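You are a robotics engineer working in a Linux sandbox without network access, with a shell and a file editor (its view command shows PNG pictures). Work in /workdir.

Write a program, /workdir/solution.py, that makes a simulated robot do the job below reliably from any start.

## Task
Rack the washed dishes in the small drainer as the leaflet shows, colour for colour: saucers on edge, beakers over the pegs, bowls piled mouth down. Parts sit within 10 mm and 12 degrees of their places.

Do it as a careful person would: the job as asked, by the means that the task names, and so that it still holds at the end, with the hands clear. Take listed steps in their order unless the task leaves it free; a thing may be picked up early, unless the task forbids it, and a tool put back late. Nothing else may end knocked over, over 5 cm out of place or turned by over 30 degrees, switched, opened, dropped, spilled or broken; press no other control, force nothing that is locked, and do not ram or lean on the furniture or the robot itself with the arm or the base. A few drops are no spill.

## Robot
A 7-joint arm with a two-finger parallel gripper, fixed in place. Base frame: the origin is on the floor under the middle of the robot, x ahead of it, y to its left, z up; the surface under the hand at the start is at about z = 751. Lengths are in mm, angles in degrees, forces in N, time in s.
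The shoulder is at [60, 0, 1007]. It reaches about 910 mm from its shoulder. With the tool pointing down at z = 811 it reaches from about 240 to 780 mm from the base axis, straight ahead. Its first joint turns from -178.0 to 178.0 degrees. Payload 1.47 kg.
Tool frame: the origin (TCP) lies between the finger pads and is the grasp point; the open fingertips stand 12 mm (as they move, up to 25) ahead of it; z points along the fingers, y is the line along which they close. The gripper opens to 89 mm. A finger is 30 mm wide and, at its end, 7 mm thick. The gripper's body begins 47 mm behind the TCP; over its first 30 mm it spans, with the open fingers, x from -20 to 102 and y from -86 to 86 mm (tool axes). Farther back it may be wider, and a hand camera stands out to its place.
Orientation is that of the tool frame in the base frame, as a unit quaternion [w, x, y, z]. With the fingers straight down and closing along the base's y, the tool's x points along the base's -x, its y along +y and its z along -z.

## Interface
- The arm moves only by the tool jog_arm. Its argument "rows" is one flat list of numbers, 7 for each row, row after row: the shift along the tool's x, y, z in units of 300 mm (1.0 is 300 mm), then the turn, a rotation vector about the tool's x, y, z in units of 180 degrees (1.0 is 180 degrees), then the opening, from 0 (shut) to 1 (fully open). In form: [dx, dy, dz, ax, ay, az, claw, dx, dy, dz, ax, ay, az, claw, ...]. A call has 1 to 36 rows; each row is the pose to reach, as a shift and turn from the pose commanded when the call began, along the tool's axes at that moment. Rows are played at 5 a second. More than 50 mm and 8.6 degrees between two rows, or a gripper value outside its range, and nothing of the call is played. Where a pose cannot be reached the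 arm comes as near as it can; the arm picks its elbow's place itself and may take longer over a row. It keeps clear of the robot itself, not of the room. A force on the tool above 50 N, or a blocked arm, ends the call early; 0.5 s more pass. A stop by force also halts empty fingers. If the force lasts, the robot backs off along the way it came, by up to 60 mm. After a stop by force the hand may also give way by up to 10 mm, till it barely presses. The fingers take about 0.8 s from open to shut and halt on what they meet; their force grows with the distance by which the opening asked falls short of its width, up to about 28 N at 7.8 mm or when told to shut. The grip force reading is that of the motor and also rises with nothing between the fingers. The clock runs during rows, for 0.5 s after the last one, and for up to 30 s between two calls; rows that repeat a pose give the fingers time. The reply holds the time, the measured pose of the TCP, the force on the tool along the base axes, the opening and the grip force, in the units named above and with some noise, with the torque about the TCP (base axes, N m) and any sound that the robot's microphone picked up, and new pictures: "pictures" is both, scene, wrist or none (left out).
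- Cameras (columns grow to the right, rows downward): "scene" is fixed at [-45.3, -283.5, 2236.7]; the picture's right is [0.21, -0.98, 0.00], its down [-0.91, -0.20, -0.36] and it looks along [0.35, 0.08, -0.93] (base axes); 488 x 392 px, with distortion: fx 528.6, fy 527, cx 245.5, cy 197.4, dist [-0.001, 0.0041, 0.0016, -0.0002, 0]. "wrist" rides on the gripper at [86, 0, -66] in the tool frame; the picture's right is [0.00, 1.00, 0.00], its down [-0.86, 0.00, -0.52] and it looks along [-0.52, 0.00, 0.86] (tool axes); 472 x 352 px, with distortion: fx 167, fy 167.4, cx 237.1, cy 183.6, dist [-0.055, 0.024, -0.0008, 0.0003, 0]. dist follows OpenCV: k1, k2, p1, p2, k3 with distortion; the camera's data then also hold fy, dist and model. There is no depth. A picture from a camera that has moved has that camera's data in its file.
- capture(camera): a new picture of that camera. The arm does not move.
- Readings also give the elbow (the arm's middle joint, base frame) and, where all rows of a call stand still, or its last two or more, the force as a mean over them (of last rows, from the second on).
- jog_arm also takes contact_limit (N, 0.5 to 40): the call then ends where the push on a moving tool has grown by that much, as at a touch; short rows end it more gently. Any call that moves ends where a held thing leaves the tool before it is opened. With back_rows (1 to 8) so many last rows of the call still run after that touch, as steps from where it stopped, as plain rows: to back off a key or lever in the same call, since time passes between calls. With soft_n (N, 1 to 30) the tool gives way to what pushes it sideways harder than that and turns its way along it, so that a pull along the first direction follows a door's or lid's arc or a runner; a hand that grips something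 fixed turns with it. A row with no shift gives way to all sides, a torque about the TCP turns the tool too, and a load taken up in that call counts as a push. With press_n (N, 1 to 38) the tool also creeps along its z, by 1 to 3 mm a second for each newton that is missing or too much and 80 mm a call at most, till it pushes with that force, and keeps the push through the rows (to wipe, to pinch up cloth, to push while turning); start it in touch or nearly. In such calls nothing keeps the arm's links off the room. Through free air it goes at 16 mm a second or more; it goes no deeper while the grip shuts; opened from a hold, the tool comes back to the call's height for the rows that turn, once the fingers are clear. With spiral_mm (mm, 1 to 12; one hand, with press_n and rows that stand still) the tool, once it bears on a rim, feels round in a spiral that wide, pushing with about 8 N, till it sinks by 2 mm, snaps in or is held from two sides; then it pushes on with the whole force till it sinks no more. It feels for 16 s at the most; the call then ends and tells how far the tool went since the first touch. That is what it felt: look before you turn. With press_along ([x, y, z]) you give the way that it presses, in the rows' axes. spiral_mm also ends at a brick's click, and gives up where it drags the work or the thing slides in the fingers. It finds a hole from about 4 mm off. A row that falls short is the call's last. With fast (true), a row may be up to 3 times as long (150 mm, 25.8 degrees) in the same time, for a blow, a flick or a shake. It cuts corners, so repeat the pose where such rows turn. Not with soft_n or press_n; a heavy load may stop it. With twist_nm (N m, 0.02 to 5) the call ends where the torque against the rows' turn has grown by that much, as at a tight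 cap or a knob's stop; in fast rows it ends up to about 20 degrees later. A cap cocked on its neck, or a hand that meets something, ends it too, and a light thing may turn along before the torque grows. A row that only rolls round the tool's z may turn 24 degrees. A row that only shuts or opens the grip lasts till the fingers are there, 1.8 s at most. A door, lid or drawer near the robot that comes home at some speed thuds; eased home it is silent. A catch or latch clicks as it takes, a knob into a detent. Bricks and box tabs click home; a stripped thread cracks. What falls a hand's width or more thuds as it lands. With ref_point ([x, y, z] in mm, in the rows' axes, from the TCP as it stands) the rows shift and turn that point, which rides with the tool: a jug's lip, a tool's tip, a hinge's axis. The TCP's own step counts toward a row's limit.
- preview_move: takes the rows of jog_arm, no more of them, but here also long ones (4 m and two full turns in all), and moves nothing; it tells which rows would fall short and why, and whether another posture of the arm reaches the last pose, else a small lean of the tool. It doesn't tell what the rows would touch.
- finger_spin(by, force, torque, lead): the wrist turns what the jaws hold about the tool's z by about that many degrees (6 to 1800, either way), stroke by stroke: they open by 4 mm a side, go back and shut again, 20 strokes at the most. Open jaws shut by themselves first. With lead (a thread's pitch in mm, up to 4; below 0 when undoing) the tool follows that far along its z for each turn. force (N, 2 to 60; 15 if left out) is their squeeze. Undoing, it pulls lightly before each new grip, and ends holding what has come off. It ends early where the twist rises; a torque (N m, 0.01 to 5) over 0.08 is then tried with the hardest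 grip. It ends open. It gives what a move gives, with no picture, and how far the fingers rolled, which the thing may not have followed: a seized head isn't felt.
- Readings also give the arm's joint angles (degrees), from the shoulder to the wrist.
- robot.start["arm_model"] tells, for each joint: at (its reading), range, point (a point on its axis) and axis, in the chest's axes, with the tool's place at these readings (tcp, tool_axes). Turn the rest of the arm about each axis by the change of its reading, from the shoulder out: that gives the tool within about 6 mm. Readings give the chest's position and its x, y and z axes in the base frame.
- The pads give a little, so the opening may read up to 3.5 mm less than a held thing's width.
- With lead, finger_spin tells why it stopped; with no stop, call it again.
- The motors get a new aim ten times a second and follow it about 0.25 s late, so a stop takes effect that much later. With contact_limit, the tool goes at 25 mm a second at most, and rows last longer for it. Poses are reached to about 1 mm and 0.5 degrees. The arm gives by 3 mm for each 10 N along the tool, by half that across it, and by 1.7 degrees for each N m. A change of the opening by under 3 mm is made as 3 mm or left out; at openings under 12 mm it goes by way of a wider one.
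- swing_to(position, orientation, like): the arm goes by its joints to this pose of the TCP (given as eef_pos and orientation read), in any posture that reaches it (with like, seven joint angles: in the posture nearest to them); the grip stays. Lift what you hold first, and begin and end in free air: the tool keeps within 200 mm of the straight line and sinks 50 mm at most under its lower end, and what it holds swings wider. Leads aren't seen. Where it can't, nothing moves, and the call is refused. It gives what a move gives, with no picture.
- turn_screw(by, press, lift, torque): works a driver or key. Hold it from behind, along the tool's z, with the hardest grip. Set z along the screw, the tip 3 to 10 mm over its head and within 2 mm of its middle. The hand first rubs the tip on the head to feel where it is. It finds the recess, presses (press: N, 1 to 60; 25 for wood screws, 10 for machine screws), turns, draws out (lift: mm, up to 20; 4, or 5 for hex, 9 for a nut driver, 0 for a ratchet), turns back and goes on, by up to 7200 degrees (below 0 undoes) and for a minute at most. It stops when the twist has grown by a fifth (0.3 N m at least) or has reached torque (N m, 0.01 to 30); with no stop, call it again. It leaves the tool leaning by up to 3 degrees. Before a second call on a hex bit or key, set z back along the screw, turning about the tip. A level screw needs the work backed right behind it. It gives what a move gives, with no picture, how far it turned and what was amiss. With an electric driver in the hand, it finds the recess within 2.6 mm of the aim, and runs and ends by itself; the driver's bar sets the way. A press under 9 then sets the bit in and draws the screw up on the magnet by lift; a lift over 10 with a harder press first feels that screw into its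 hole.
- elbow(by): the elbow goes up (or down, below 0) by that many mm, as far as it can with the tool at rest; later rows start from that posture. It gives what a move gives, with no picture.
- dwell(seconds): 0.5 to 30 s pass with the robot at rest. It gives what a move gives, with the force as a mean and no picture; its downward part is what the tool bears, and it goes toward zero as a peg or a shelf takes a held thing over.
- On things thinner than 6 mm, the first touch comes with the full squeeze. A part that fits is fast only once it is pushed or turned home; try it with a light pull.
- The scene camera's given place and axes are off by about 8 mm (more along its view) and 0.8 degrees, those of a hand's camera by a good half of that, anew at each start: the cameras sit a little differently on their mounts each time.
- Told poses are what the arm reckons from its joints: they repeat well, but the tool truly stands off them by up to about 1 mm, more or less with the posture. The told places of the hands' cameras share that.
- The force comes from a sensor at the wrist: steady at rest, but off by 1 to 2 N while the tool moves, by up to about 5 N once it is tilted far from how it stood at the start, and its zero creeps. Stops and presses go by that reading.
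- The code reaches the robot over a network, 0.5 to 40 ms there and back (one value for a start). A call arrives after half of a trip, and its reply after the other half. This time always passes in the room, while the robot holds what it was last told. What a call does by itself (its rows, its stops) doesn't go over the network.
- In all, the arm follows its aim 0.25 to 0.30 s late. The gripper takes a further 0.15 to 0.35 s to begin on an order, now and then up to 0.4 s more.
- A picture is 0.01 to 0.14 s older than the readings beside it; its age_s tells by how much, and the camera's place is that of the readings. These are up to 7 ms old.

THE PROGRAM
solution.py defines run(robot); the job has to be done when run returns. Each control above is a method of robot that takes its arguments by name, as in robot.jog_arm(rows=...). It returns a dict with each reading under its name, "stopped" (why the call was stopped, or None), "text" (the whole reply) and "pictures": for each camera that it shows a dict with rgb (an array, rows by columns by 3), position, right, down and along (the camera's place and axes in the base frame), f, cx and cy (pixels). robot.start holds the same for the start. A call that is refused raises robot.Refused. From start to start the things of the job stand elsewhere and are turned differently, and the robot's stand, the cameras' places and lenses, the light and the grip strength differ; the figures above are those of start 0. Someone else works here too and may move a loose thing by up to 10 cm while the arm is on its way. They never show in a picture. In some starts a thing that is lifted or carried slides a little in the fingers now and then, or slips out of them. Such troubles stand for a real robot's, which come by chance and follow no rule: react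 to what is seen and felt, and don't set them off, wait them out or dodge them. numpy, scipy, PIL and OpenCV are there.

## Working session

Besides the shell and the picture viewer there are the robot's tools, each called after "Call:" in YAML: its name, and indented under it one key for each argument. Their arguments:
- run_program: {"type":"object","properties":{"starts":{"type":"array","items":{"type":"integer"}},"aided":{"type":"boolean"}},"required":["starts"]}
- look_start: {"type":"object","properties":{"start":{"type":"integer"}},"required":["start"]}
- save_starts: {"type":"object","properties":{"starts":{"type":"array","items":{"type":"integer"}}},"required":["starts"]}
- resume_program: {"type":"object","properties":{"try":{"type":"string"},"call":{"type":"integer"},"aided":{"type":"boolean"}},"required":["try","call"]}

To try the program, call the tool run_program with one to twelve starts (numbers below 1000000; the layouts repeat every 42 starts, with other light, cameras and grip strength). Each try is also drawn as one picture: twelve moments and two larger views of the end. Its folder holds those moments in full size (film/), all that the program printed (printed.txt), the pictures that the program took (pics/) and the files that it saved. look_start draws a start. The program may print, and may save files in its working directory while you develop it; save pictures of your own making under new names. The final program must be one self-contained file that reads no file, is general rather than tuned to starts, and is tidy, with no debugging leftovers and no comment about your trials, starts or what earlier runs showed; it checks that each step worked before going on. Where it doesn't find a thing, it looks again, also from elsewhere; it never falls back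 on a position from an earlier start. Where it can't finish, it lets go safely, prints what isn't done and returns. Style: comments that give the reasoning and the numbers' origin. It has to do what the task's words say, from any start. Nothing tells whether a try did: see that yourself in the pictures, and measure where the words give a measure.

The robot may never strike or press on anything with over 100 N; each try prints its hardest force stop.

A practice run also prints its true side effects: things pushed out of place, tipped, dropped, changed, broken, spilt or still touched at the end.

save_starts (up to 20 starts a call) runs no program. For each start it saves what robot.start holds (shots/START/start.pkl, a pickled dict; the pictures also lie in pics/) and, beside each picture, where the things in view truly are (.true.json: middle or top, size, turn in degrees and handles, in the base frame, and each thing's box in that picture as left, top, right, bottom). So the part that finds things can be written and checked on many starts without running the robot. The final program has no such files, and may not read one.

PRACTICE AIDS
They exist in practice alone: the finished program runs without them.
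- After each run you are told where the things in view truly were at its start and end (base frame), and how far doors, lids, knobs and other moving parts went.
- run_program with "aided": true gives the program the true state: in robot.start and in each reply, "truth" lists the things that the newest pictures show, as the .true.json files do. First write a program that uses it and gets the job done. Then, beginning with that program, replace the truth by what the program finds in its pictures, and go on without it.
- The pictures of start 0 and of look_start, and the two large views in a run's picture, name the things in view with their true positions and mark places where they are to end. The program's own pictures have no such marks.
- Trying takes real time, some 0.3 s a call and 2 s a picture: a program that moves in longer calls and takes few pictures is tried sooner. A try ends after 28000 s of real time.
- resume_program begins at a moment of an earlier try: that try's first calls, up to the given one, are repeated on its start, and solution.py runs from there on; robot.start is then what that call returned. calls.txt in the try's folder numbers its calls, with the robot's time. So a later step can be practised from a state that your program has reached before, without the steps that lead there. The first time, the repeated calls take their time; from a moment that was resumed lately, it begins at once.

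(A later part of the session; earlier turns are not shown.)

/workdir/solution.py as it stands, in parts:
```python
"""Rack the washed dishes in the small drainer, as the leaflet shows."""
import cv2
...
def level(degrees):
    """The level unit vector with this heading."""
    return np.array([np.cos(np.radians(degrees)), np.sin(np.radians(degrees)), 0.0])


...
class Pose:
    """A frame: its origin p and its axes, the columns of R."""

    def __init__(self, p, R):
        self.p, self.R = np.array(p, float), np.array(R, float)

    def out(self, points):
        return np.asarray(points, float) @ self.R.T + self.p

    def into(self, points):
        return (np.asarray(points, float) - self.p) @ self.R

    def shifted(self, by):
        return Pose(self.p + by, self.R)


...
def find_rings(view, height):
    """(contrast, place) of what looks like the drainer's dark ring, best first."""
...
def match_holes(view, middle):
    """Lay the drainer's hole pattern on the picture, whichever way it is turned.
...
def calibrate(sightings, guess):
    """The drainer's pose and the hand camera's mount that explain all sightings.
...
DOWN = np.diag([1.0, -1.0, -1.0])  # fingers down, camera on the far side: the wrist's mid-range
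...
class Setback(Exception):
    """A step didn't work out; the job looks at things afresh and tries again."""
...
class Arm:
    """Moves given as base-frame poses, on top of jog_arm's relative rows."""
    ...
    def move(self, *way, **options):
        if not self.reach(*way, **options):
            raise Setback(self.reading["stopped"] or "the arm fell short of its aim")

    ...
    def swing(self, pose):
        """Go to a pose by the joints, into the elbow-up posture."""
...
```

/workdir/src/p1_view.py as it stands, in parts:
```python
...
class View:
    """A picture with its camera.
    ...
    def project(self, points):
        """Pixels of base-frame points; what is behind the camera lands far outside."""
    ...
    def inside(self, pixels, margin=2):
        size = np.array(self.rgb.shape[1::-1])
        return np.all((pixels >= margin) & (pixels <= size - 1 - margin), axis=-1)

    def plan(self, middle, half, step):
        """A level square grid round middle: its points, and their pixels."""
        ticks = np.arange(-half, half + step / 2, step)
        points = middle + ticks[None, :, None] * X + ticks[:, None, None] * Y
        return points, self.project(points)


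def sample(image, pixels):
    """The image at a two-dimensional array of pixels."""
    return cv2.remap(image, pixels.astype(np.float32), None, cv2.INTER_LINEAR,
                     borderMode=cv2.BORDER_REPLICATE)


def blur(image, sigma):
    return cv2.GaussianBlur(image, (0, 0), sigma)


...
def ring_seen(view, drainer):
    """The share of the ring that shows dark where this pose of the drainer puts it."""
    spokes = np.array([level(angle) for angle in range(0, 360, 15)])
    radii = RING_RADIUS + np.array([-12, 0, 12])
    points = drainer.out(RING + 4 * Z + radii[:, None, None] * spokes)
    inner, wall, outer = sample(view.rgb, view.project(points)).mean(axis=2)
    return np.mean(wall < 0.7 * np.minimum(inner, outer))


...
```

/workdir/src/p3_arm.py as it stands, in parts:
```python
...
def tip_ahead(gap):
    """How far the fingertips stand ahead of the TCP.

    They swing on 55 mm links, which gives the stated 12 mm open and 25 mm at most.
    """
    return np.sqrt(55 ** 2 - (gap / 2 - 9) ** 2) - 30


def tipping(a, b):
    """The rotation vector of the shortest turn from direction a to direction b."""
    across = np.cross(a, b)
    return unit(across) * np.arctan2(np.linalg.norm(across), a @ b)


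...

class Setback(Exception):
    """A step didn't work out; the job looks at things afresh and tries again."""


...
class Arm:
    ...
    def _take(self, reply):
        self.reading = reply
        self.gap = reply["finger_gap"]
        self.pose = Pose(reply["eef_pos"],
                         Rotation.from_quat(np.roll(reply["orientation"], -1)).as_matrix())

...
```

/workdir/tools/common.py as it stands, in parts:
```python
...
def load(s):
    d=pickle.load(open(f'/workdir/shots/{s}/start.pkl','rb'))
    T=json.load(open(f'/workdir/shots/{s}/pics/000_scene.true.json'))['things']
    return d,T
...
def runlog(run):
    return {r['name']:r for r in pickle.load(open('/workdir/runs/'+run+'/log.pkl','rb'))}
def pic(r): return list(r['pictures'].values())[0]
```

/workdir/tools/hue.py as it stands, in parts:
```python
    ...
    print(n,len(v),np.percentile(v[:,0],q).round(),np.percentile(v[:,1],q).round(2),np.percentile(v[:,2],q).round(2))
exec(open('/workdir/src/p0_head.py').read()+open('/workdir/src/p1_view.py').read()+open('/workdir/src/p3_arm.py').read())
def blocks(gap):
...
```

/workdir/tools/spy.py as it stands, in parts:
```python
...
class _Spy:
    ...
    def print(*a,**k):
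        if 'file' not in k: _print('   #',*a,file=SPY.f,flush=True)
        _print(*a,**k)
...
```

View /workdir/v/a.png

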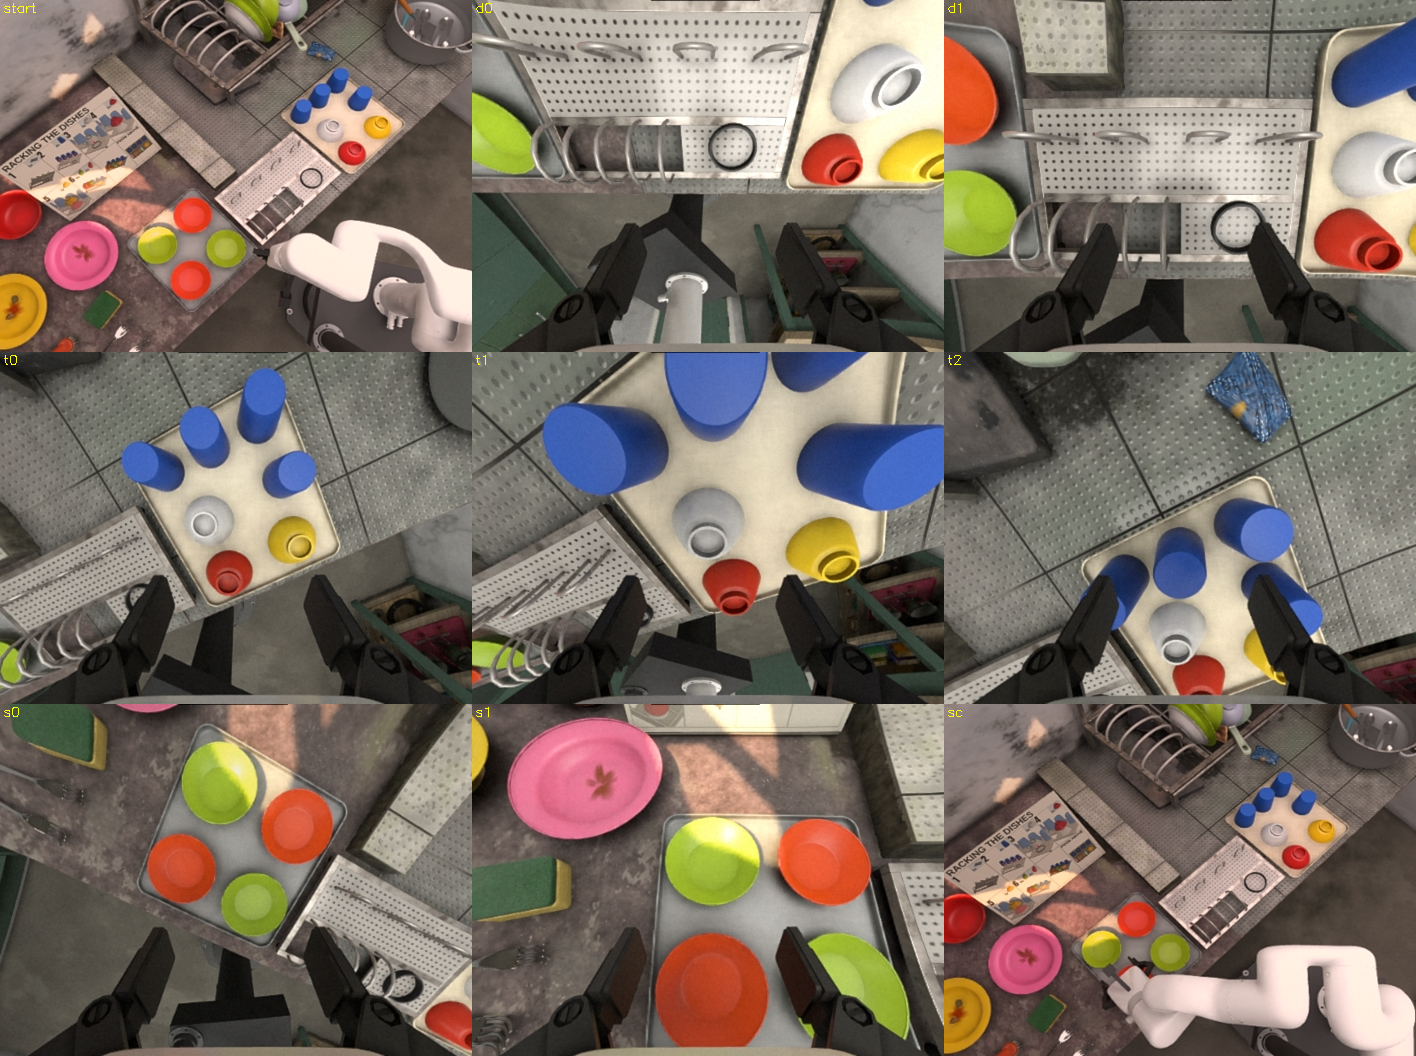

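```bash
cd /workdir && python - <<'E'
import pickle
d=pickle.load(open('shots/0/start.pkl','rb'))
print(d['arm_model']['range']);print(d['arm_model']['point'],d['arm_model']['tcp'])
E
grep -n -B3 -A3 "body" runs/009_start9/trace.txt | cut -c1-330 | head -30
```

```text
[[-175.0, 175.0], [-116.0, 118.0], [-175.0, 175.0], [-3.0, 181.0], [-175.0, 175.0], [-95.0, 178.0], [-175.0, 175.0]]
[[60.0, 0.0, 0.0], [60.0, 0.0, 0.0], [19.1, 52.7, 285.3], [50.1, 12.0, 297.3], [261.7, -265.9, 261.9], [261.7, -265.9, 261.9], [307.8, -326.3, 164.8]] [307.8, -326.3, 15.1]
123-85 capture wrist
124-   . dip [('white dip', [92.0, -53.0, 23.0], 180), ('red dip b', [92.0, -53.0, 36.0], 180), ('yellow di', [92.0, -53.0, 49.0], 180)]
125-   . azimuth -120
126:86 jog_a 27 t 138.1 [-237.2, 559.0, 960.2] F [-0.4, 0.1, -0.2] gap 18.3 0.0 J [105, 52, 53, 61, -73, 105, 32]  out of reach, approached as far as the arm can: row 20 (row 20: the arm would meet the robot's body; short by 6.0 mm and 1.0 degrees)
127-   . LOST the arm fell short of its aim
128-87 dwell 0 t 140.6 [-237.4, 558.5, 960.3] F [-0.1, -0.1, 0.1] gap 18.3 0.2 J [105, 52, 53, 62, -73, 105, 32] 
129-88 capture wrist
```

```bash
cd /workdir && cat > src/p2_dish.py <<'E'


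# ---------------------------------------------------------------- seeing the dishes

class Dish:
    """A dish, or the place for one. Its axis points from its foot to its mouth."""

    def __init__(self, shape, colour, middle, axis):
        self.shape, self.colour = shape, colour
        self.middle, self.axis = np.array(middle, float), unit(axis)
        self.name = f"{colour} {shape.name}"

    def at(self, middle, axis):
        return Dish(self.shape, self.colour, middle, axis)

    def carried(self, start, end):
        """Where the dish gets to if it rides with a frame from pose start to pose end."""
        return self.at(end.out(start.into(self.middle)), end.R @ start.R.T @ self.axis)

    def near(self, other, mm, degrees):
        return (self.name == other.name and np.linalg.norm(self.middle - other.middle) < mm
                and angle_between(self.axis, other.axis) < degrees)

    def frame(self, toward=None):
        if toward is None:
            toward = Z if abs(self.axis[2]) < 0.9 else X
        return Pose(self.middle, axes_along(self.axis, toward))

    def skin(self):
        """Points about 5 mm apart on the dish's foot and wall."""
        foot = min(self.shape.cones, key=lambda cone: cone[0][1])[0]
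        profile = np.vstack([dotted(*cone, 5) for cone in (*self.shape.cones, ((1, foot[1]), foot))])
        return self.frame().out(np.vstack([r * spokes(int(1.3 * r)) + h * Z for r, h in profile]))

    def outline(self, eye):
        """Points on the edges that show from eye, each with its direction across the edge."""
        frame = self.frame(eye - self.middle)
        aside, _, ahead = frame.into(eye)
        points, tangents, centres = [], [], []
        for (r0, h0), (r1, h1) in self.shape.cones:
            # The wall faces the eye where the cosine round the axis is above this.
            limit = (r0 + (r1 - r0) * (ahead - h0) / (h1 - h0)) / max(aside, 1e-6)
            for r, h, end_shows in ((r0, h0, ahead < h0), (r1, h1, ahead > h1)):
                ring = spokes(int(r) + 12)
                # A foot ring, with its straight wall, stands out all the way round.
                ring = ring[((ring[:, 0] > limit) != end_shows) if r0 != r1 else
                            np.full(len(ring), end_shows)]
                points += list(r * ring + h * Z)
                tangents += list(np.cross(Z, ring))
                centres += [h * Z] * len(ring)
            for side in (-1, 1) if abs(limit) < 1 else ():
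                spoke = np.array([limit, side * np.sqrt(1 - limit ** 2), 0])
                line = dotted(r0 * spoke + h0 * Z, r1 * spoke + h1 * Z, 6)
                points += list(line[1:-1])
                tangents += [line[-1] - line[0]] * (len(line) - 2)
                centres += list(line[1:-1] * Z)
        points = np.array(points)
        across = np.cross(tangents, points - frame.into(eye))
        across *= np.sign(np.sum(across * (points - centres), axis=1, keepdims=True))
        across /= np.linalg.norm(across, axis=1, keepdims=True) + 1e-9
        return frame.out(points), across @ frame.R.T


def ramp(value, low, high):
    return np.clip((value - low) / (high - low), 0, 1)


def colour_masks(rgb):
    """For each of the dishes' colours, how much each pixel has it (0 to 1)."""
    hue, saturation, value = cv2.split(cv2.cvtColor(blur(rgb, 0.6) / 255, cv2.COLOR_RGB2HSV))
    masks = {"white": ramp(saturation, 0.35, 0.2) * ramp(value, 0.15, 0.25)}
    vivid = ramp(saturation, 0.3, 0.5) * ramp(value, 0.08, 0.16)
    for colour, (middle, spread) in HUES.items():
        masks[colour] = vivid * ramp(np.abs((hue - middle + 180) % 360 - 180), spread + 3, spread - 3)
    return masks


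def blot(mask, view, points):
    """Strike out of the mask what a body with these corners covers, and a little more."""
    hull = cv2.convexHull(np.round(view.project(points)).astype(np.int32))
    cv2.fillConvexPoly(mask, hull, 0)
    cv2.polylines(mask, [hull], True, 0, 5)


class HandView(View):
    """A picture of the hand's camera, with its colours and the part that the hand leaves clear."""

    def __init__(self, picture, mount, tool, gap):
        super().__init__(picture, mount)
        self.masks = colour_masks(self.rgb)
        self.tone = np.log(blur(self.rgb, 0.5) + 40)
        self.clear = np.ones(self.rgb.shape[:2], np.float32)
        self.clear[-30:] = 0  # the gripper's body
        for block in finger_blocks(gap):
            blot(self.clear, self, tool.out(block.reshape(-1, 3)))

    def clear_for(self, dish, others):
        """The part of the picture in which nothing known stands before the dish."""
        clear = self.clear.copy()
        reach = np.linalg.norm(dish.middle - self.eye.p)
        for other in others:
            if (np.linalg.norm(other.middle - self.eye.p) < reach
                    and np.linalg.norm(other.middle - dish.middle) < 200):
                blot(clear, self, other.skin())
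        return clear


def trace_edges(dish, view, clear, reach):
    """Look for the dish's edge up to reach pixels either side of its outline.

    Gives, for each outline point: the point, the direction across, the size
    of a pixel there, whether it is in view, the edge's offset in pixels and
    whether an edge was found.
    """
    points, across = dish.outline(view.eye.p)
    pixel = np.linalg.norm(points - view.eye.p, axis=1) / view.focal[0]
    steps = np.arange(-reach - 2.5, reach + 2.6, 0.5)
    lines = view.project(points[:, None] + (across * pixel[:, None])[:, None] * steps[:, None])
    tone, own = sample(view.tone, lines), sample(view.masks[dish.colour], lines)
    free = sample(clear, lines) * view.inside(lines)
    change = np.linalg.norm(tone[:, 5:-3] - tone[:, 3:-5], axis=2)
    # White may stand before white; any other colour has to end at the edge.
    gate = own[:, :-8] if dish.colour == "white" else ramp(own[:, :-8] - own[:, 8:], 0.1, 0.5)
    strength = change * gate * free[:, 4:-4]
    peaks = (change[:, 1:-1] >= change[:, :-2]) & (change[:, 1:-1] > change[:, 2:])
    nearness = np.exp(-(steps[5:-5] / reach) ** 2)
    best = np.argmax(peaks * np.sqrt(strength[:, 1:-1]) * nearness, axis=1)
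    each = np.arange(len(points))
    before, peak, after = (change[each, best + k] for k in range(3))
    offset = steps[best + 5] + 0.25 * (after - before) / np.maximum(2 * peak - before - after, 1e-6)
    shows = free[:, len(steps) // 2] > 0.5
    found = shows & peaks[each, best] & (strength[each, best + 1] > 0.05)
    return points, across, pixel, shows, offset * found, found


def support(dish, views, clears):
    """The share of the outline that is in view, and the share of that which lies on edges."""
    _, _, _, shows, offset, found = (np.concatenate(part) for part in zip(
        *(trace_edges(dish, view, clear, 4) for view, clear in zip(views, clears))))
    return shows.mean(), np.sum(found & (np.abs(offset) < 1.0)) / max(shows.sum(), 1)


def fit(guess, views, others, slack=(10, 10, 10, 10, 10, 10), axes=np.eye(3), reach=12):
    """Pull a dish's outline onto the edges in the views.

    slack is how far the guess may be off along and about axes (mm, degrees).
    Gives the dish, and its support.
    """
    clears = [view.clear_for(guess, others) for view in views]
    prior = np.kron(np.eye(2), axes.T) / np.r_[slack[:3], np.radians(slack[3:])][:, None]
    dish = guess
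    for reach in np.geomspace(reach, 2, 6).round():
        points, across, pixel, _, offset, found = (np.concatenate(part) for part in zip(
            *(trace_edges(dish, view, clear, reach) for view, clear in zip(views, clears))))
        J = np.hstack([across, np.cross(points - dish.middle, across)]) / pixel[:, None]
        strayed = np.r_[dish.middle - guess.middle, tipping(guess.axis, dish.axis)]
        step = np.zeros(6)
        for scale in (reach, reach / 2, reach / 4):  # stray edges count less and less
            weights = found / (1 + ((offset - J @ step) / scale) ** 2) ** 2 / reach ** 2
            step = np.linalg.solve(J.T * weights @ J + prior.T @ prior,
                                   J.T @ (weights * offset) - prior.T @ prior @ strayed)
        dish = dish.at(dish.middle + step[:3], Rotation.from_rotvec(step[3:]).apply(dish.axis))
    return (dish, *support(dish, views, clears))


def colour_room(views, colour, middle):
    """Points of a level grid, and how far round each the colour reaches in all views (mm)."""
    rooms = []
    for view in views:
        points, pixels = view.plan(middle, SEARCH, 4.0)
        patch = cv2.morphologyEx(np.uint8(view.masks[colour] > 0.5), cv2.MORPH_CLOSE, np.ones((5, 5)))
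        room = sample(cv2.distanceTransform(patch, cv2.DIST_L2, 5), pixels) * view.inside(pixels)
        rooms.append(room * view.eye.into(points)[..., 2] / view.focal[0])
    return points, np.min(rooms, axis=0)


def foot_rings(views, middle):
    """Points of a level grid, and how much each looks like the middle of a white foot ring."""
    step, scores = 2.0, []
    ticks = np.arange(-22, 23, step)
    spoke = ticks[None, :] + 1j * ticks[:, None]
    ring = (np.abs(np.abs(spoke) - 18) < 3) * np.exp(2j * np.angle(spoke))
    ring /= np.abs(ring).sum()
    for view in views:
        points, pixels = view.plan(middle, SEARCH, step)
        rise_y, rise_x = np.gradient(sample(view.tone.mean(axis=2), pixels))
        # Squaring the slope as a complex number makes light-on-dark and dark-on-light alike.
        edge = (rise_x + 1j * rise_y) ** 2
        edge = edge / (np.abs(edge) + 0.015 ** 2) * sample(view.masks["white"], pixels)
        score = cv2.filter2D(edge.real, -1, ring.real) + cv2.filter2D(edge.imag, -1, ring.imag)
        scores.append(score * view.inside(pixels))
    return points, np.max(scores, axis=0)


def seeds(shape, colour, views, ground):
    """Likely middles of such a dish round a spot on the ground, likeliest first."""
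    if colour == "white":
        points, score = foot_rings(views, ground + shape.height * Z)
        points, score = points - shape.height / 2 * Z, score / 0.3
    else:
        points, score = colour_room(views, colour, ground + shape.height / 2 * Z)
        score = score / 15
    for _ in range(12):
        best = np.unravel_index(np.argmax(score), score.shape)
        if score[best] < 1:
            return
        yield points[best]
        score[np.linalg.norm(points - points[best], axis=2) < 1.1 * shape.radius] = 0
E
cat > src/p0_head.py <<'E'
"""Rack the washed dishes in the small drainer, as the leaflet shows."""
from collections import namedtuple

import cv2
import numpy as np
from scipy import ndimage
from scipy.optimize import least_squares
from scipy.spatial import cKDTree
from scipy.spatial.transform import Rotation

X, Y, Z = np.eye(3)

HOLE_PITCH = 11.0
HOLES = np.array(
    [(-154.8 + HOLE_PITCH * i, -1.9 + HOLE_PITCH * j, 0) for i in range(29) for j in range(9)]
    + [(26.2 + HOLE_PITCH * i, -84.9 + HOLE_PITCH * j, 0) for i in range(13) for j in range(6)])
RING = np.array([92.0, -54.0, 0.0])
RING_RADIUS = 33.0
PLATE_HEIGHT = 24.0
TRAY_FLOOR = -19.8
PEGS = (-129, -43, 43, 129)
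PEG_ROW = 56
HOOPS = (-152, -114, -76, -38, 0)
HOOP_ROW = -58

Shape = namedtuple("Shape", "name radius height cones resting opening held lead drop")
BEAKER = Shape("beaker", 34, 78, [((26, -39), (34, 39))],
               resting=-1, opening=76, held=(50, 68), lead=50, drop=80)
BOWL = Shape("bowl", 45.5, 46.5, [((29, -13.75), (45.5, 23.25)), ((20, -23.25), (20, -13.75))],
             resting=-1, opening=54, held=(34, 43), lead=30, drop=50)
SAUCER = Shape("saucer", 58, 25, [((36, -12.5), (58, 11.5))],
               resting=1, opening=14, held=(1.5, 9), lead=35, drop=95)
HUES = {"red": (0, 20), "orange": (16, 22), "yellow": (50, 18), "green": (80, 25), "blue": (220, 25)}
SEARCH = 260


def unit(v):
    return np.asarray(v, float) / max(np.linalg.norm(v), 1e-9)


def turn(axis, degrees):
    return Rotation.from_rotvec(unit(axis) * np.radians(degrees)).as_matrix()


def level(degrees):
    """The level unit vector with this heading."""
    return np.array([np.cos(np.radians(degrees)), np.sin(np.radians(degrees)), 0.0])


def heading(v):
    return np.degrees(np.arctan2(v[1], v[0]))


def spokes(count):
    """So many level unit vectors, evenly round the circle."""
    angles = np.linspace(0, 2 * np.pi, count, endpoint=False)
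    return np.column_stack([np.cos(angles), np.sin(angles), np.zeros(count)])


def dotted(a, b, spacing):
    """Points from a to b, ends included, no farther apart than spacing."""
    length = np.linalg.norm(np.subtract(b, a), axis=-1).max()
    return np.linspace(a, b, int(length / spacing) + 2)


def tipping(a, b):
    """The rotation vector of the shortest turn from direction a to direction b."""
    across = np.cross(a, b)
    return unit(across) * np.arctan2(np.linalg.norm(across), a @ b)


def angle_between(a, b):
    return np.degrees(np.arccos(np.clip(unit(a) @ unit(b), -1, 1)))


def axes_along(z, x):
    """Axes with this z, and their x as near to the given one as can be."""
    z = unit(z)
    y = unit(np.cross(z, x))
    return np.column_stack([np.cross(y, z), y, z])


class Pose:
    """A frame: its origin p and its axes, the columns of R."""

    def __init__(self, p, R):
        self.p, self.R = np.array(p, float), np.array(R, float)

    def out(self, points):
        return np.asarray(points, float) @ self.R.T + self.p

    def into(self, points):
        return (np.asarray(points, float) - self.p) @ self.R

    def shifted(self, by):
        return Pose(self.p + by, self.R)

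    def backed(self, mm):
        """The pose drawn back along its own z."""
        return self.shifted(-mm * self.R[:, 2])

    def at_height(self, z):
        return Pose([*self.p[:2], z], self.R)
E
python - <<'E'
import re
s=open('/workdir/src/p3_arm.py').read()
a=s.index('def tipping');b=s.index('class Setback')
s=s[:a]+'''def block(*sections):
    """Corners of a body between two cross-sections, each (x from, x to, y from, y to, z)."""
    return np.array([[[(x, y, z) for x in (x0, x1)] for y in (y0, y1)]
                     for x0, x1, y0, y1, z in sections], float)


def finger_blocks(gap):
    """Both fingers in the tool frame: pad, knuckle and links, as the hand's camera shows them."""
    side, tip = gap / 2, tip_ahead(gap)
    sections = [(-15, 15, side, side + 7, tip), (-15, 15, side, side + 14, tip - 38),
                (-17, 17, side, side + 38, tip - 52), (-20, 20, 8, 58, -90)]
    return [block(*pair) * (1, mirror, 1) for pair in zip(sections, sections[1:]) for mirror in (1, -1)]


'''+s[b:]
open('/workdir/src/p3_arm.py','w').write(s)
s=open('/workdir/src/p1_view.py').read()
s=s.replace('''    spokes = np.array([level(angle) for angle in range(0, 360, 15)])
''','').replace("radii[:, None, None] * spokes)","radii[:, None, None] * spokes(24))")
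open('/workdir/src/p1_view.py','w').write(s)
E
cat > tools/lib.py <<'E'
from common import *
import time,os
for _f in sorted(glob.glob('/workdir/src/p*.py')): exec(compile(open(_f).read(),_f,'exec'))
KINDS=[(BEAKER,'blue'),(BOWL,'white'),(BOWL,'red'),(BOWL,'yellow'),(SAUCER,'orange'),(SAUCER,'green')]
def toolpose(r): return Pose(r['eef_pos'],Rotation.from_quat(np.roll(r['orientation'],-1)).as_matrix())
def draw(v,dishes,k=2,col=(255,0,255)):
    im=cv2.resize(v.rgb.astype(np.uint8)[:,:,::-1],None,fx=k,fy=k,interpolation=cv2.INTER_CUBIC)
    for d in dishes:
        for p in v.project(d.outline(v.eye.p)[0]): cv2.circle(im,tuple(int(x) for x in np.int32((p*k+(k-1)/2)*16)),12,col,-1,cv2.LINE_AA,4)
    return im
def tname(t): return t['name'].replace('dip ','')
E
cat > tools/t1.py <<'E'
from lib import *
C=pickle.load(open('/workdir/v/cal.pkl','rb'))
for s in (0,3,8,10):
    L=runlog(f'007_start{s}');D=Pose(*C[s][:2]);d,T=load(s)
    for ns,spot in ((('t0','t1'),[330,30,TRAY_FLOOR]),(('s0','s1'),[-330,30,TRAY_FLOOR])):
        V=[]
        for n in ns:
            p=pic(L[n]);v=View(p);Rc=np.column_stack([[0,1,0],[-.856,0,-.517],[-.517,0,.856]]);R=v.told.R@Rc.T
            V.append(HandView(p,C[s][2],Pose(v.told.p-R@[86,0,-66],R),88.9))
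        t0=time.time()
        for sh,c in KINDS:
            for m in seeds(sh,c,V,D.out(spot)):
                f,vis,sc=fit(Dish(sh,c,m,sh.resting*Z),V,[])
                t=min([t for t in T if tname(t)==f.name],key=lambda t:np.linalg.norm(t['centre']-f.middle))
                e=f.middle-t['centre']
                if np.linalg.norm(m-t['centre'])<30 or sc>.4: print(s,f.name,'seed',np.linalg.norm(m-t['centre']).round(),e.round(1),round(angle_between(f.axis,sh.resting*Z),1),round(vis,2),round(sc,2))
        print('t',round(time.time()-t0,2))
E
cd tools && python t1.py
```

```text
0 blue beaker seed 17.0 [ 2.3  1.9 -5.5] 2.9 1.0 0.82
0 blue beaker seed 5.0 [ 0.4 -0.3 -4.9] 1.5 0.88 0.85
0 blue beaker seed 9.0 [-0.5 -0.6 -4.6] 2.7 1.0 0.78
0 blue beaker seed 27.0 [-12.6  22.5  -0.2] 4.1 0.76 0.12
0 white bowl seed 3.0 [ 0.8 -0.1 -1.9] 0.8 1.0 0.59
0 white bowl seed 112.0 [ 34.5 107.9  -2.4] 2.9 0.93 0.42
0 white bowl seed 139.0 [-34.8 140.5   1.1] 1.7 0.52 0.56
0 white bowl seed 177.0 [140.6 110.3  -3.3] 1.3 1.0 0.47
0 red bowl seed 11.0 [-2.4  1.7 -3.5] 4.2 1.0 0.59
0 yellow bowl seed 12.0 [-0.7  0.3 -0.3] 2.1 1.0 0.66
t 0.31
0 white bowl seed 362.0 [ -4.4 363.4  -1.7] 1.5 0.31 0.53
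0 orange saucer seed 4.0 [ 1.7  0.5 -1.5] 2.3 1.0 0.73
0 orange saucer seed 10.0 [ 1.   0.5 -0.1] 1.7 0.86 0.74
0 green saucer seed 3.0 [ 1.   1.3 -1.8] 0.8 1.0 0.86
0 green saucer seed 29.0 [  5.9 -11.9  -5.9] 6.0 0.72 0.26
t 0.33
3 blue beaker seed 12.0 [ 1.5  1.4 -3.8] 1.1 1.0 0.93
3 blue beaker seed 9.0 [ 0.  -1.7 -3.4] 1.6 0.94 0.8
3 blue beaker seed 3.0 [ 1.4 -0.2 -3.6] 2.2 0.8 0.84
3 white bowl seed 2.0 [-0.4  0.2 -9.5] 4.1 1.0 0.5
3 white bowl seed 241.0 [ -10.3 -242.3    3.4] 1.9 0.64 0.46
3 red bowl seed 12.0 [-3.6  1.3 -3.9] 3.9 1.0 0.65
3 yellow bowl seed 27.0 [ 0.6 -1.5 -2.2] 3.8 1.0 0.6
t 0.32
3 white bowl seed 445.0 [-166.1  419.3    2.4] 5.9 0.41 0.47
3 white bowl seed 432.0 [-82.3 421.6   1.1] 1.1 0.34 0.45
3 white bowl seed 851.0 [-1.017e+02  8.460e+02 -5.000e-01] 1.2 0.76 0.5
3 orange saucer seed 3.0 [ 1.  -0.3 -3.3] 1.2 1.0 0.86
3 orange saucer seed 18.0 [ 1.2  2.2 -0.3] 3.5 0.86 0.85
3 green saucer seed 15.0 [ 1.2  1.7 -0. ] 0.5 1.0 0.84
t 0.32
8 blue beaker seed 17.0 [-0.3  1.3 -2.9] 1.6 1.0 0.85
8 blue beaker seed 1.0 [ 0.2  0.2 -2.4] 1.0 0.88 0.86
8 blue beaker seed 6.0 [ 0.1  0.1 -1.8] 1.7 0.93 0.93
8 blue beaker seed 22.0 [-0.1  0.9 -2.4] 1.7 1.0 0.88
8 blue beaker seed 26.0 [-23.7  -4.   -0.8] 3.6 0.75 0.13
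8 white bowl seed 2.0 [-0.4  0.2 -1.5] 0.5 1.0 0.53
8 white bowl seed 148.0 [-58.7 137.    5.3] 3.3 1.0 0.45
8 white bowl seed 141.0 [-137.4  -26.8   -2.4] 1.5 0.84 0.41
8 white bowl seed 131.0 [-134.6   21.4    4. ] 2.7 0.51 0.42
8 red bowl seed 12.0 [-1.4 -0.9 -0.3] 2.9 1.0 0.6
8 yellow bowl seed 12.0 [ 0.  -0.6  0.9] 2.4 1.0 0.69
t 0.34
8 white bowl seed 314.0 [-289.8  112.6    3.6] 1.7 0.26 0.6
8 white bowl seed 452.0 [-245.8  377.5   -3. ] 2.8 1.0 0.45
8 white bowl seed 447.0 [-412.2  158.7    2.8] 3.0 0.39 0.46
8 white bowl seed 778.0 [-700.6  345.1    3.2] 2.7 0.56 0.44
8 orange saucer seed 1.0 [-0.6  0.4 -0.8] 1.8 0.84 0.96
8 orange saucer seed 7.0 [ 0.8  0.6 -2. ] 2.1 1.0 0.96
8 green saucer seed 17.0 [-0.3  1.   0.3] 2.3 1.0 0.91
t 0.3
10 blue beaker seed 12.0 [ 0.2  0.8 -4.3] 1.1 0.95 0.93
10 blue beaker seed 7.0 [ 0.1 -1.1 -3.3] 1.8 0.88 0.92
10 blue beaker seed 3.0 [ 1.  -0.3 -3.7] 1.8 0.78 0.83
10 white bowl seed 1.0 [ 1.8 -0.5  1.4] 3.8 1.0 0.71
10 white bowl seed 250.0 [-169.9  185.4    0.2] 2.1 0.69 0.52
10 white bowl seed 222.0 [-207.8   79.     3.7] 3.4 0.57 0.4
10 white bowl seed 121.0 [-27.4 119.4   2.3] 2.8 1.0 0.42
10 white bowl seed 176.0 [ 21.9 175.5  -2.1] 2.6 1.0 0.5
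10 white bowl seed 270.0 [  -9.1 -273.     2.3] 1.4 0.67 0.42
10 red bowl seed 13.0 [-3.7 -0.9 -3.5] 3.5 1.0 0.66
10 yellow bowl seed 11.0 [-1.7 -2.2 -1.5] 3.3 1.0 0.59
t 0.3
10 white bowl seed 464.0 [-342.5  312.2    0.7] 3.3 0.38 0.46
10 orange saucer seed 3.0 [ 0.   1.2 -2.4] 2.9 0.83 0.88
10 orange saucer seed 6.0 [ 1.8 -0.7 -5. ] 2.1 1.0 0.88
10 green saucer seed 1.0 [ 0.3  0.8 -2.4] 3.1 1.0 0.94
10 green saucer seed 30.0 [14.6 -6.5 -4.7] 8.5 0.72 0.24
t 0.3
```

```bash
cd /workdir/tools && cat > t2.py <<'E'
from lib import *
C=pickle.load(open('/workdir/v/cal.pkl','rb'));ims=[]
s=8;L=runlog(f'007_start{s}');D=Pose(*C[s][:2]);d,T=load(s)
V=[]
for n in ('t0','t1','d0','d1'):
    p=pic(L[n]);v=View(p);Rc=np.column_stack([[0,1,0],[-.856,0,-.517],[-.517,0,.856]]);R=v.told.R@Rc.T
    V.append(HandView(p,C[s][2],Pose(v.told.p-R@[86,0,-66],R),88.9))
F=[]
for sh,c in KINDS[:4]:
    for t in T:
        g=Dish(sh,c,t['centre'],sh.resting*Z)
        if tname(t)==g.name: F.append(fit(g,V,[])[0])
a=draw(V[1],F,4)[500:1080,740:1620];b=draw(V[3],F,4)[400:1120,1440:]
a=np.vstack([a,np.zeros((140,880,3),np.uint8)])
cv2.imwrite('/workdir/v/a.png',np.hstack([a,b]))
E
python t2.py
```

```text
(no output)
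```

View /workdir/v/a.png

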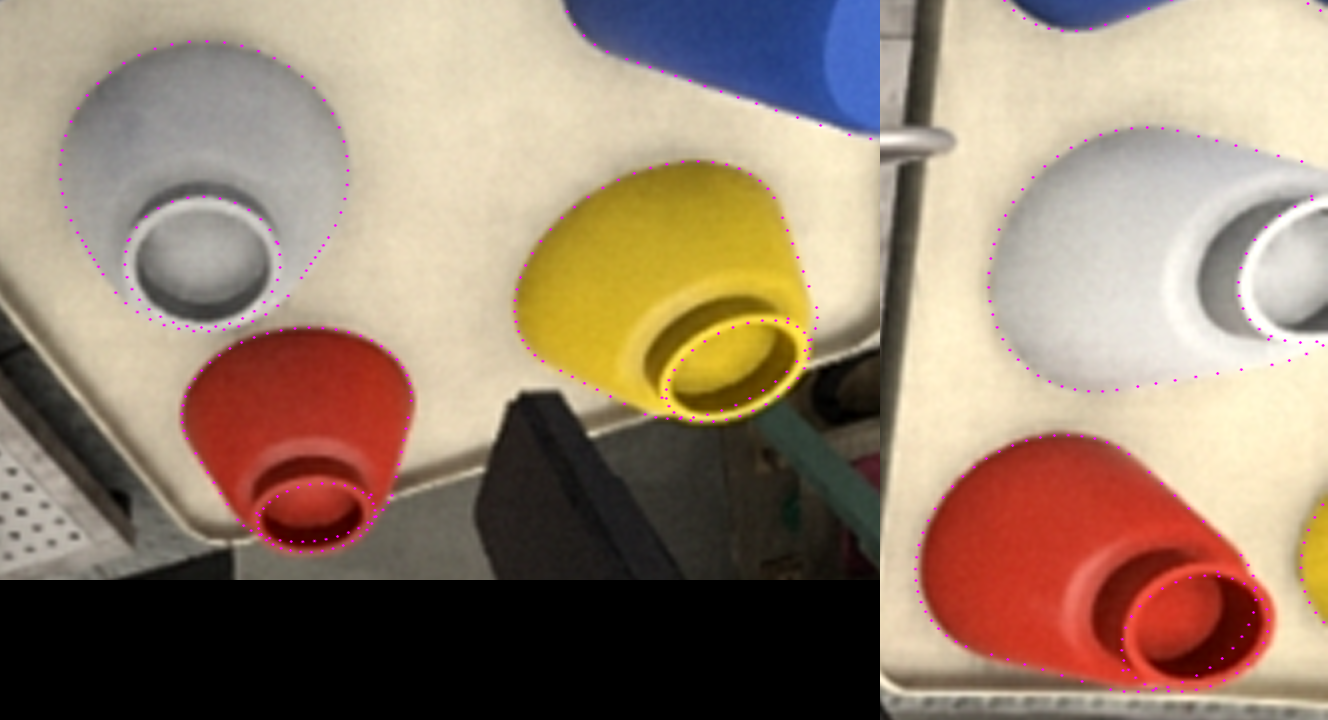

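```bash
cd /workdir && python - <<'E'
s=open('src/p2_dish.py').read()
a=s.index('    def skin(self)');b=s.index('def ramp')
s=s[:a]+'''    def skin(self):
        """Points about 5 mm apart on the dish's foot and wall."""
        wall, end = self.shape.wall, -self.shape.height / 2
        foot = dotted((1, end), (self.shape.foot_ring or wall[0][0], end), 5)
        return self.frame().out(np.vstack(
            [r * spokes(int(1.3 * r)) + h * Z for r, h in (*foot, *dotted(*wall, 5))]))

    def outline(self, eye):
        """The edges that show from eye.

        Gives points on them, the outward direction across the edge at each,
        and which of them belong to the foot ring.
        """
        frame = self.frame(eye - self.middle)
        aside, _, ahead = eye = frame.into(eye)
        (r0, h0), (r1, h1) = self.shape.wall
        # The wall faces the eye where the cosine round the axis is above this limit.
        limit = (r0 + (r1 - r0) * (ahead - h0) / (h1 - h0)) / max(aside, 1e-6)
        ring = spokes(48)
        faces = ring[:, 0] > limit
        arcs = [(r1, h1, ring[faces != (ahead > h1)])]
        if not self.shape.foot_ring:
            arcs.append((r0, h0, ring[faces != (ahead < h0)]))
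        elif ahead < h0:
            arcs.append((self.shape.foot_ring, -self.shape.height / 2, ring[::2]))
        points = [r * arc + h * Z for r, h, arc in arcs]
        tangents = [np.cross(Z, arc) for _, _, arc in arcs]
        for side in (-1, 1) if abs(limit) < 1 else ():
            spoke = np.array([limit, side * np.sqrt(1 - limit ** 2), 0])
            line = dotted(r0 * spoke + h0 * Z, r1 * spoke + h1 * Z, 6)
            points.append(line[1:-1])
            tangents.append(np.diff(line[1:], axis=0))
        points = np.vstack(points)
        across = np.cross(np.vstack(tangents), points - eye)
        across *= np.sign(np.sum(across[:, :2] * points[:, :2], axis=1, keepdims=True))
        across /= np.linalg.norm(across, axis=1, keepdims=True) + 1e-9
        return frame.out(points), across @ frame.R.T, points[:, 2] < h0 - 1


'''+s[b:]
s=s.replace("points, across = dish.outline(view.eye.p)","points, across, on_foot = dish.outline(view.eye.p)")
s=s.replace('''    strength = change * gate''','''    # The foot ring's top catches more light than what lies round it.
    gate[on_foot] = (own[:, :-8] * (tone[:, 3:-5].sum(axis=2) > tone[:, 5:-3].sum(axis=2)))[on_foot]
    strength = change * gate''')
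s=s.replace("gate = own[:, :-8] if","gate = own[:, :-8].copy() if")
open('src/p2_dish.py','w').write(s)
s=open('src/p0_head.py').read()
a=s.index('Shape = ');b=s.index('HUES')
s=s[:a]+'''Shape = namedtuple("Shape", "name radius height wall foot_ring resting opening held lead drop")
BEAKER = Shape("beaker", 34, 78, ((26, -39), (34, 39)), 0,
               resting=-1, opening=76, held=(50, 68), lead=50, drop=80)
BOWL = Shape("bowl", 45.5, 46.5, ((28, -13.75), (45.5, 23.25)), 20,
             resting=-1, opening=54, held=(34, 43), lead=30, drop=50)
SAUCER = Shape("saucer", 58, 25, ((36, -12.5), (58, 11.5)), 0,
               resting=1, opening=14, held=(1.5, 9), lead=35, drop=95)
LEAFLET = ([(BEAKER, "blue", (x, PEG_ROW, 39), -Z) for x in PEGS]
           + [(BOWL, colour, RING + (23 + 13 * k) * Z, -Z)
              for k, colour in enumerate(("white", "red", "yellow"))]
           + [(SAUCER, colour, (x + 19, HOOP_ROW, 45.5), X)
              for x, colour in zip(HOOPS, ("orange", "green", "orange", "green"))])
COUNTER = 751
'''+s[b:]
open('src/p0_head.py','w').write(s)
E
cat > src/p4_job.py <<'E'


# ---------------------------------------------------------------- the job

class Job:
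    def __init__(self, robot):
        self.robot = robot
        self.arm = Arm(robot)
        self.mount = np.zeros(6)
        self.drainer = None
        self.places = []
        self.dishes = []

    def picture(self):
        picture = self.robot.capture(camera="wrist")["pictures"]["wrist"]
        return HandView(picture, self.mount, self.arm.pose, self.arm.gap)

    def over(self, spot, lean=0, side=0):
        """The hand 250 mm from a spot and pointing at it, with the camera on the far side."""
        bearing = turn(Z, heading(spot - self.arm.model.shoulder))
        return Pose(spot, bearing @ turn(X, side) @ turn(Y, -lean) @ DOWN).backed(250)

    def ring_hints(self):
        """Places that may be the drainer's ring: first from the start, then from round about."""
        height = COUNTER + PLATE_HEIGHT + 9
        views = [View(picture) for picture in self.robot.start["pictures"].values()]
        for bearing in (None, 0, 55, 110, -55, -110):
            if bearing is not None:
                self.arm.swing(self.over(500 * level(bearing) + height * Z, lean=15))
                views = [self.picture(), View(self.robot.capture(camera="scene")["pictures"]["scene"])]
            rings = [ring for view in views for ring in find_rings(view, height)]
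            for contrast, place in sorted(rings, key=lambda ring: -ring[0])[:2]:
                if contrast > 0.3:
                    yield place

    def measure_drainer(self, ring):
        """Find the drainer's pose and the camera's mount from the plate's holes."""
        self.arm.swing(self.over(ring))
        self.arm.move(self.over(ring).shifted(-70 * Z), rest=1)
        match = match_holes(self.picture(), ring)
        if match is None:
            raise Setback("no perforated plate lies round that ring")
        guess, sightings = match[0], []
        for z, x in ((-Z, Y), (0.4 * Y - Z, Y), (-Z, X + 0.3 * Y), (-0.45 * X - Z, Y),
                     (0.45 * X - Z, Y), (-Z, 0.3 * Y - X)):
            if self.arm.reach(Pose(guess.out([20, -10, 125]), guess.R @ axes_along(z, x)), rest=1):
                view = self.picture()
                match = match_holes(view, guess.out(RING))
                if match and np.linalg.norm(match[0].out(RING) - guess.out(RING)) < 40:
                    sightings.append((view, *match[1:]))
        self.drainer, self.mount, miss = calibrate(sightings, guess)
        print("calibrated", len(sightings), round(miss, 2))

    def find_drainer(self):
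        for ring in self.ring_hints():
            try:
                return self.measure_drainer(ring)
            except Setback as setback:
                print("Looking on for the drainer:", setback)
        raise Setback("the small drainer wasn't found")

    def look(self, spot):
        """Two pictures of a spot, 30 degrees apart, which give depth."""
        for lean in (15, 0, 30, 45):
            poses = [self.over(spot, lean, side) for side in (-15, 15)]
            if min(map(self.arm.model.spare, poses)) > 10:
                break
        views = []
        for pose in sorted(poses, key=lambda pose: np.linalg.norm(pose.p - self.arm.aim.p)):
            self.arm.move(pose, rest=1)
            views.append(self.picture())
        return views
E
cat > tools/x3.py <<'E'

def run(robot):
    J=Job(robot);J.find_drainer();D=J.drainer
    _pk.dump((D.p,D.R,J.mount),open('cal.pkl','wb'))
    J.arm.move(J.over(D.p))
    for s in ([330,30],[420,140],[270,-70],[0,0],[-330,30],[-400,108],[-260,-40]):
        try: J.look(D.out([*s,0]))
        except Setback as e: print(s,e)
E
cat src/p*.py tools/x3.py tools/spy.py > solution.py
```

```text
(no output)
```

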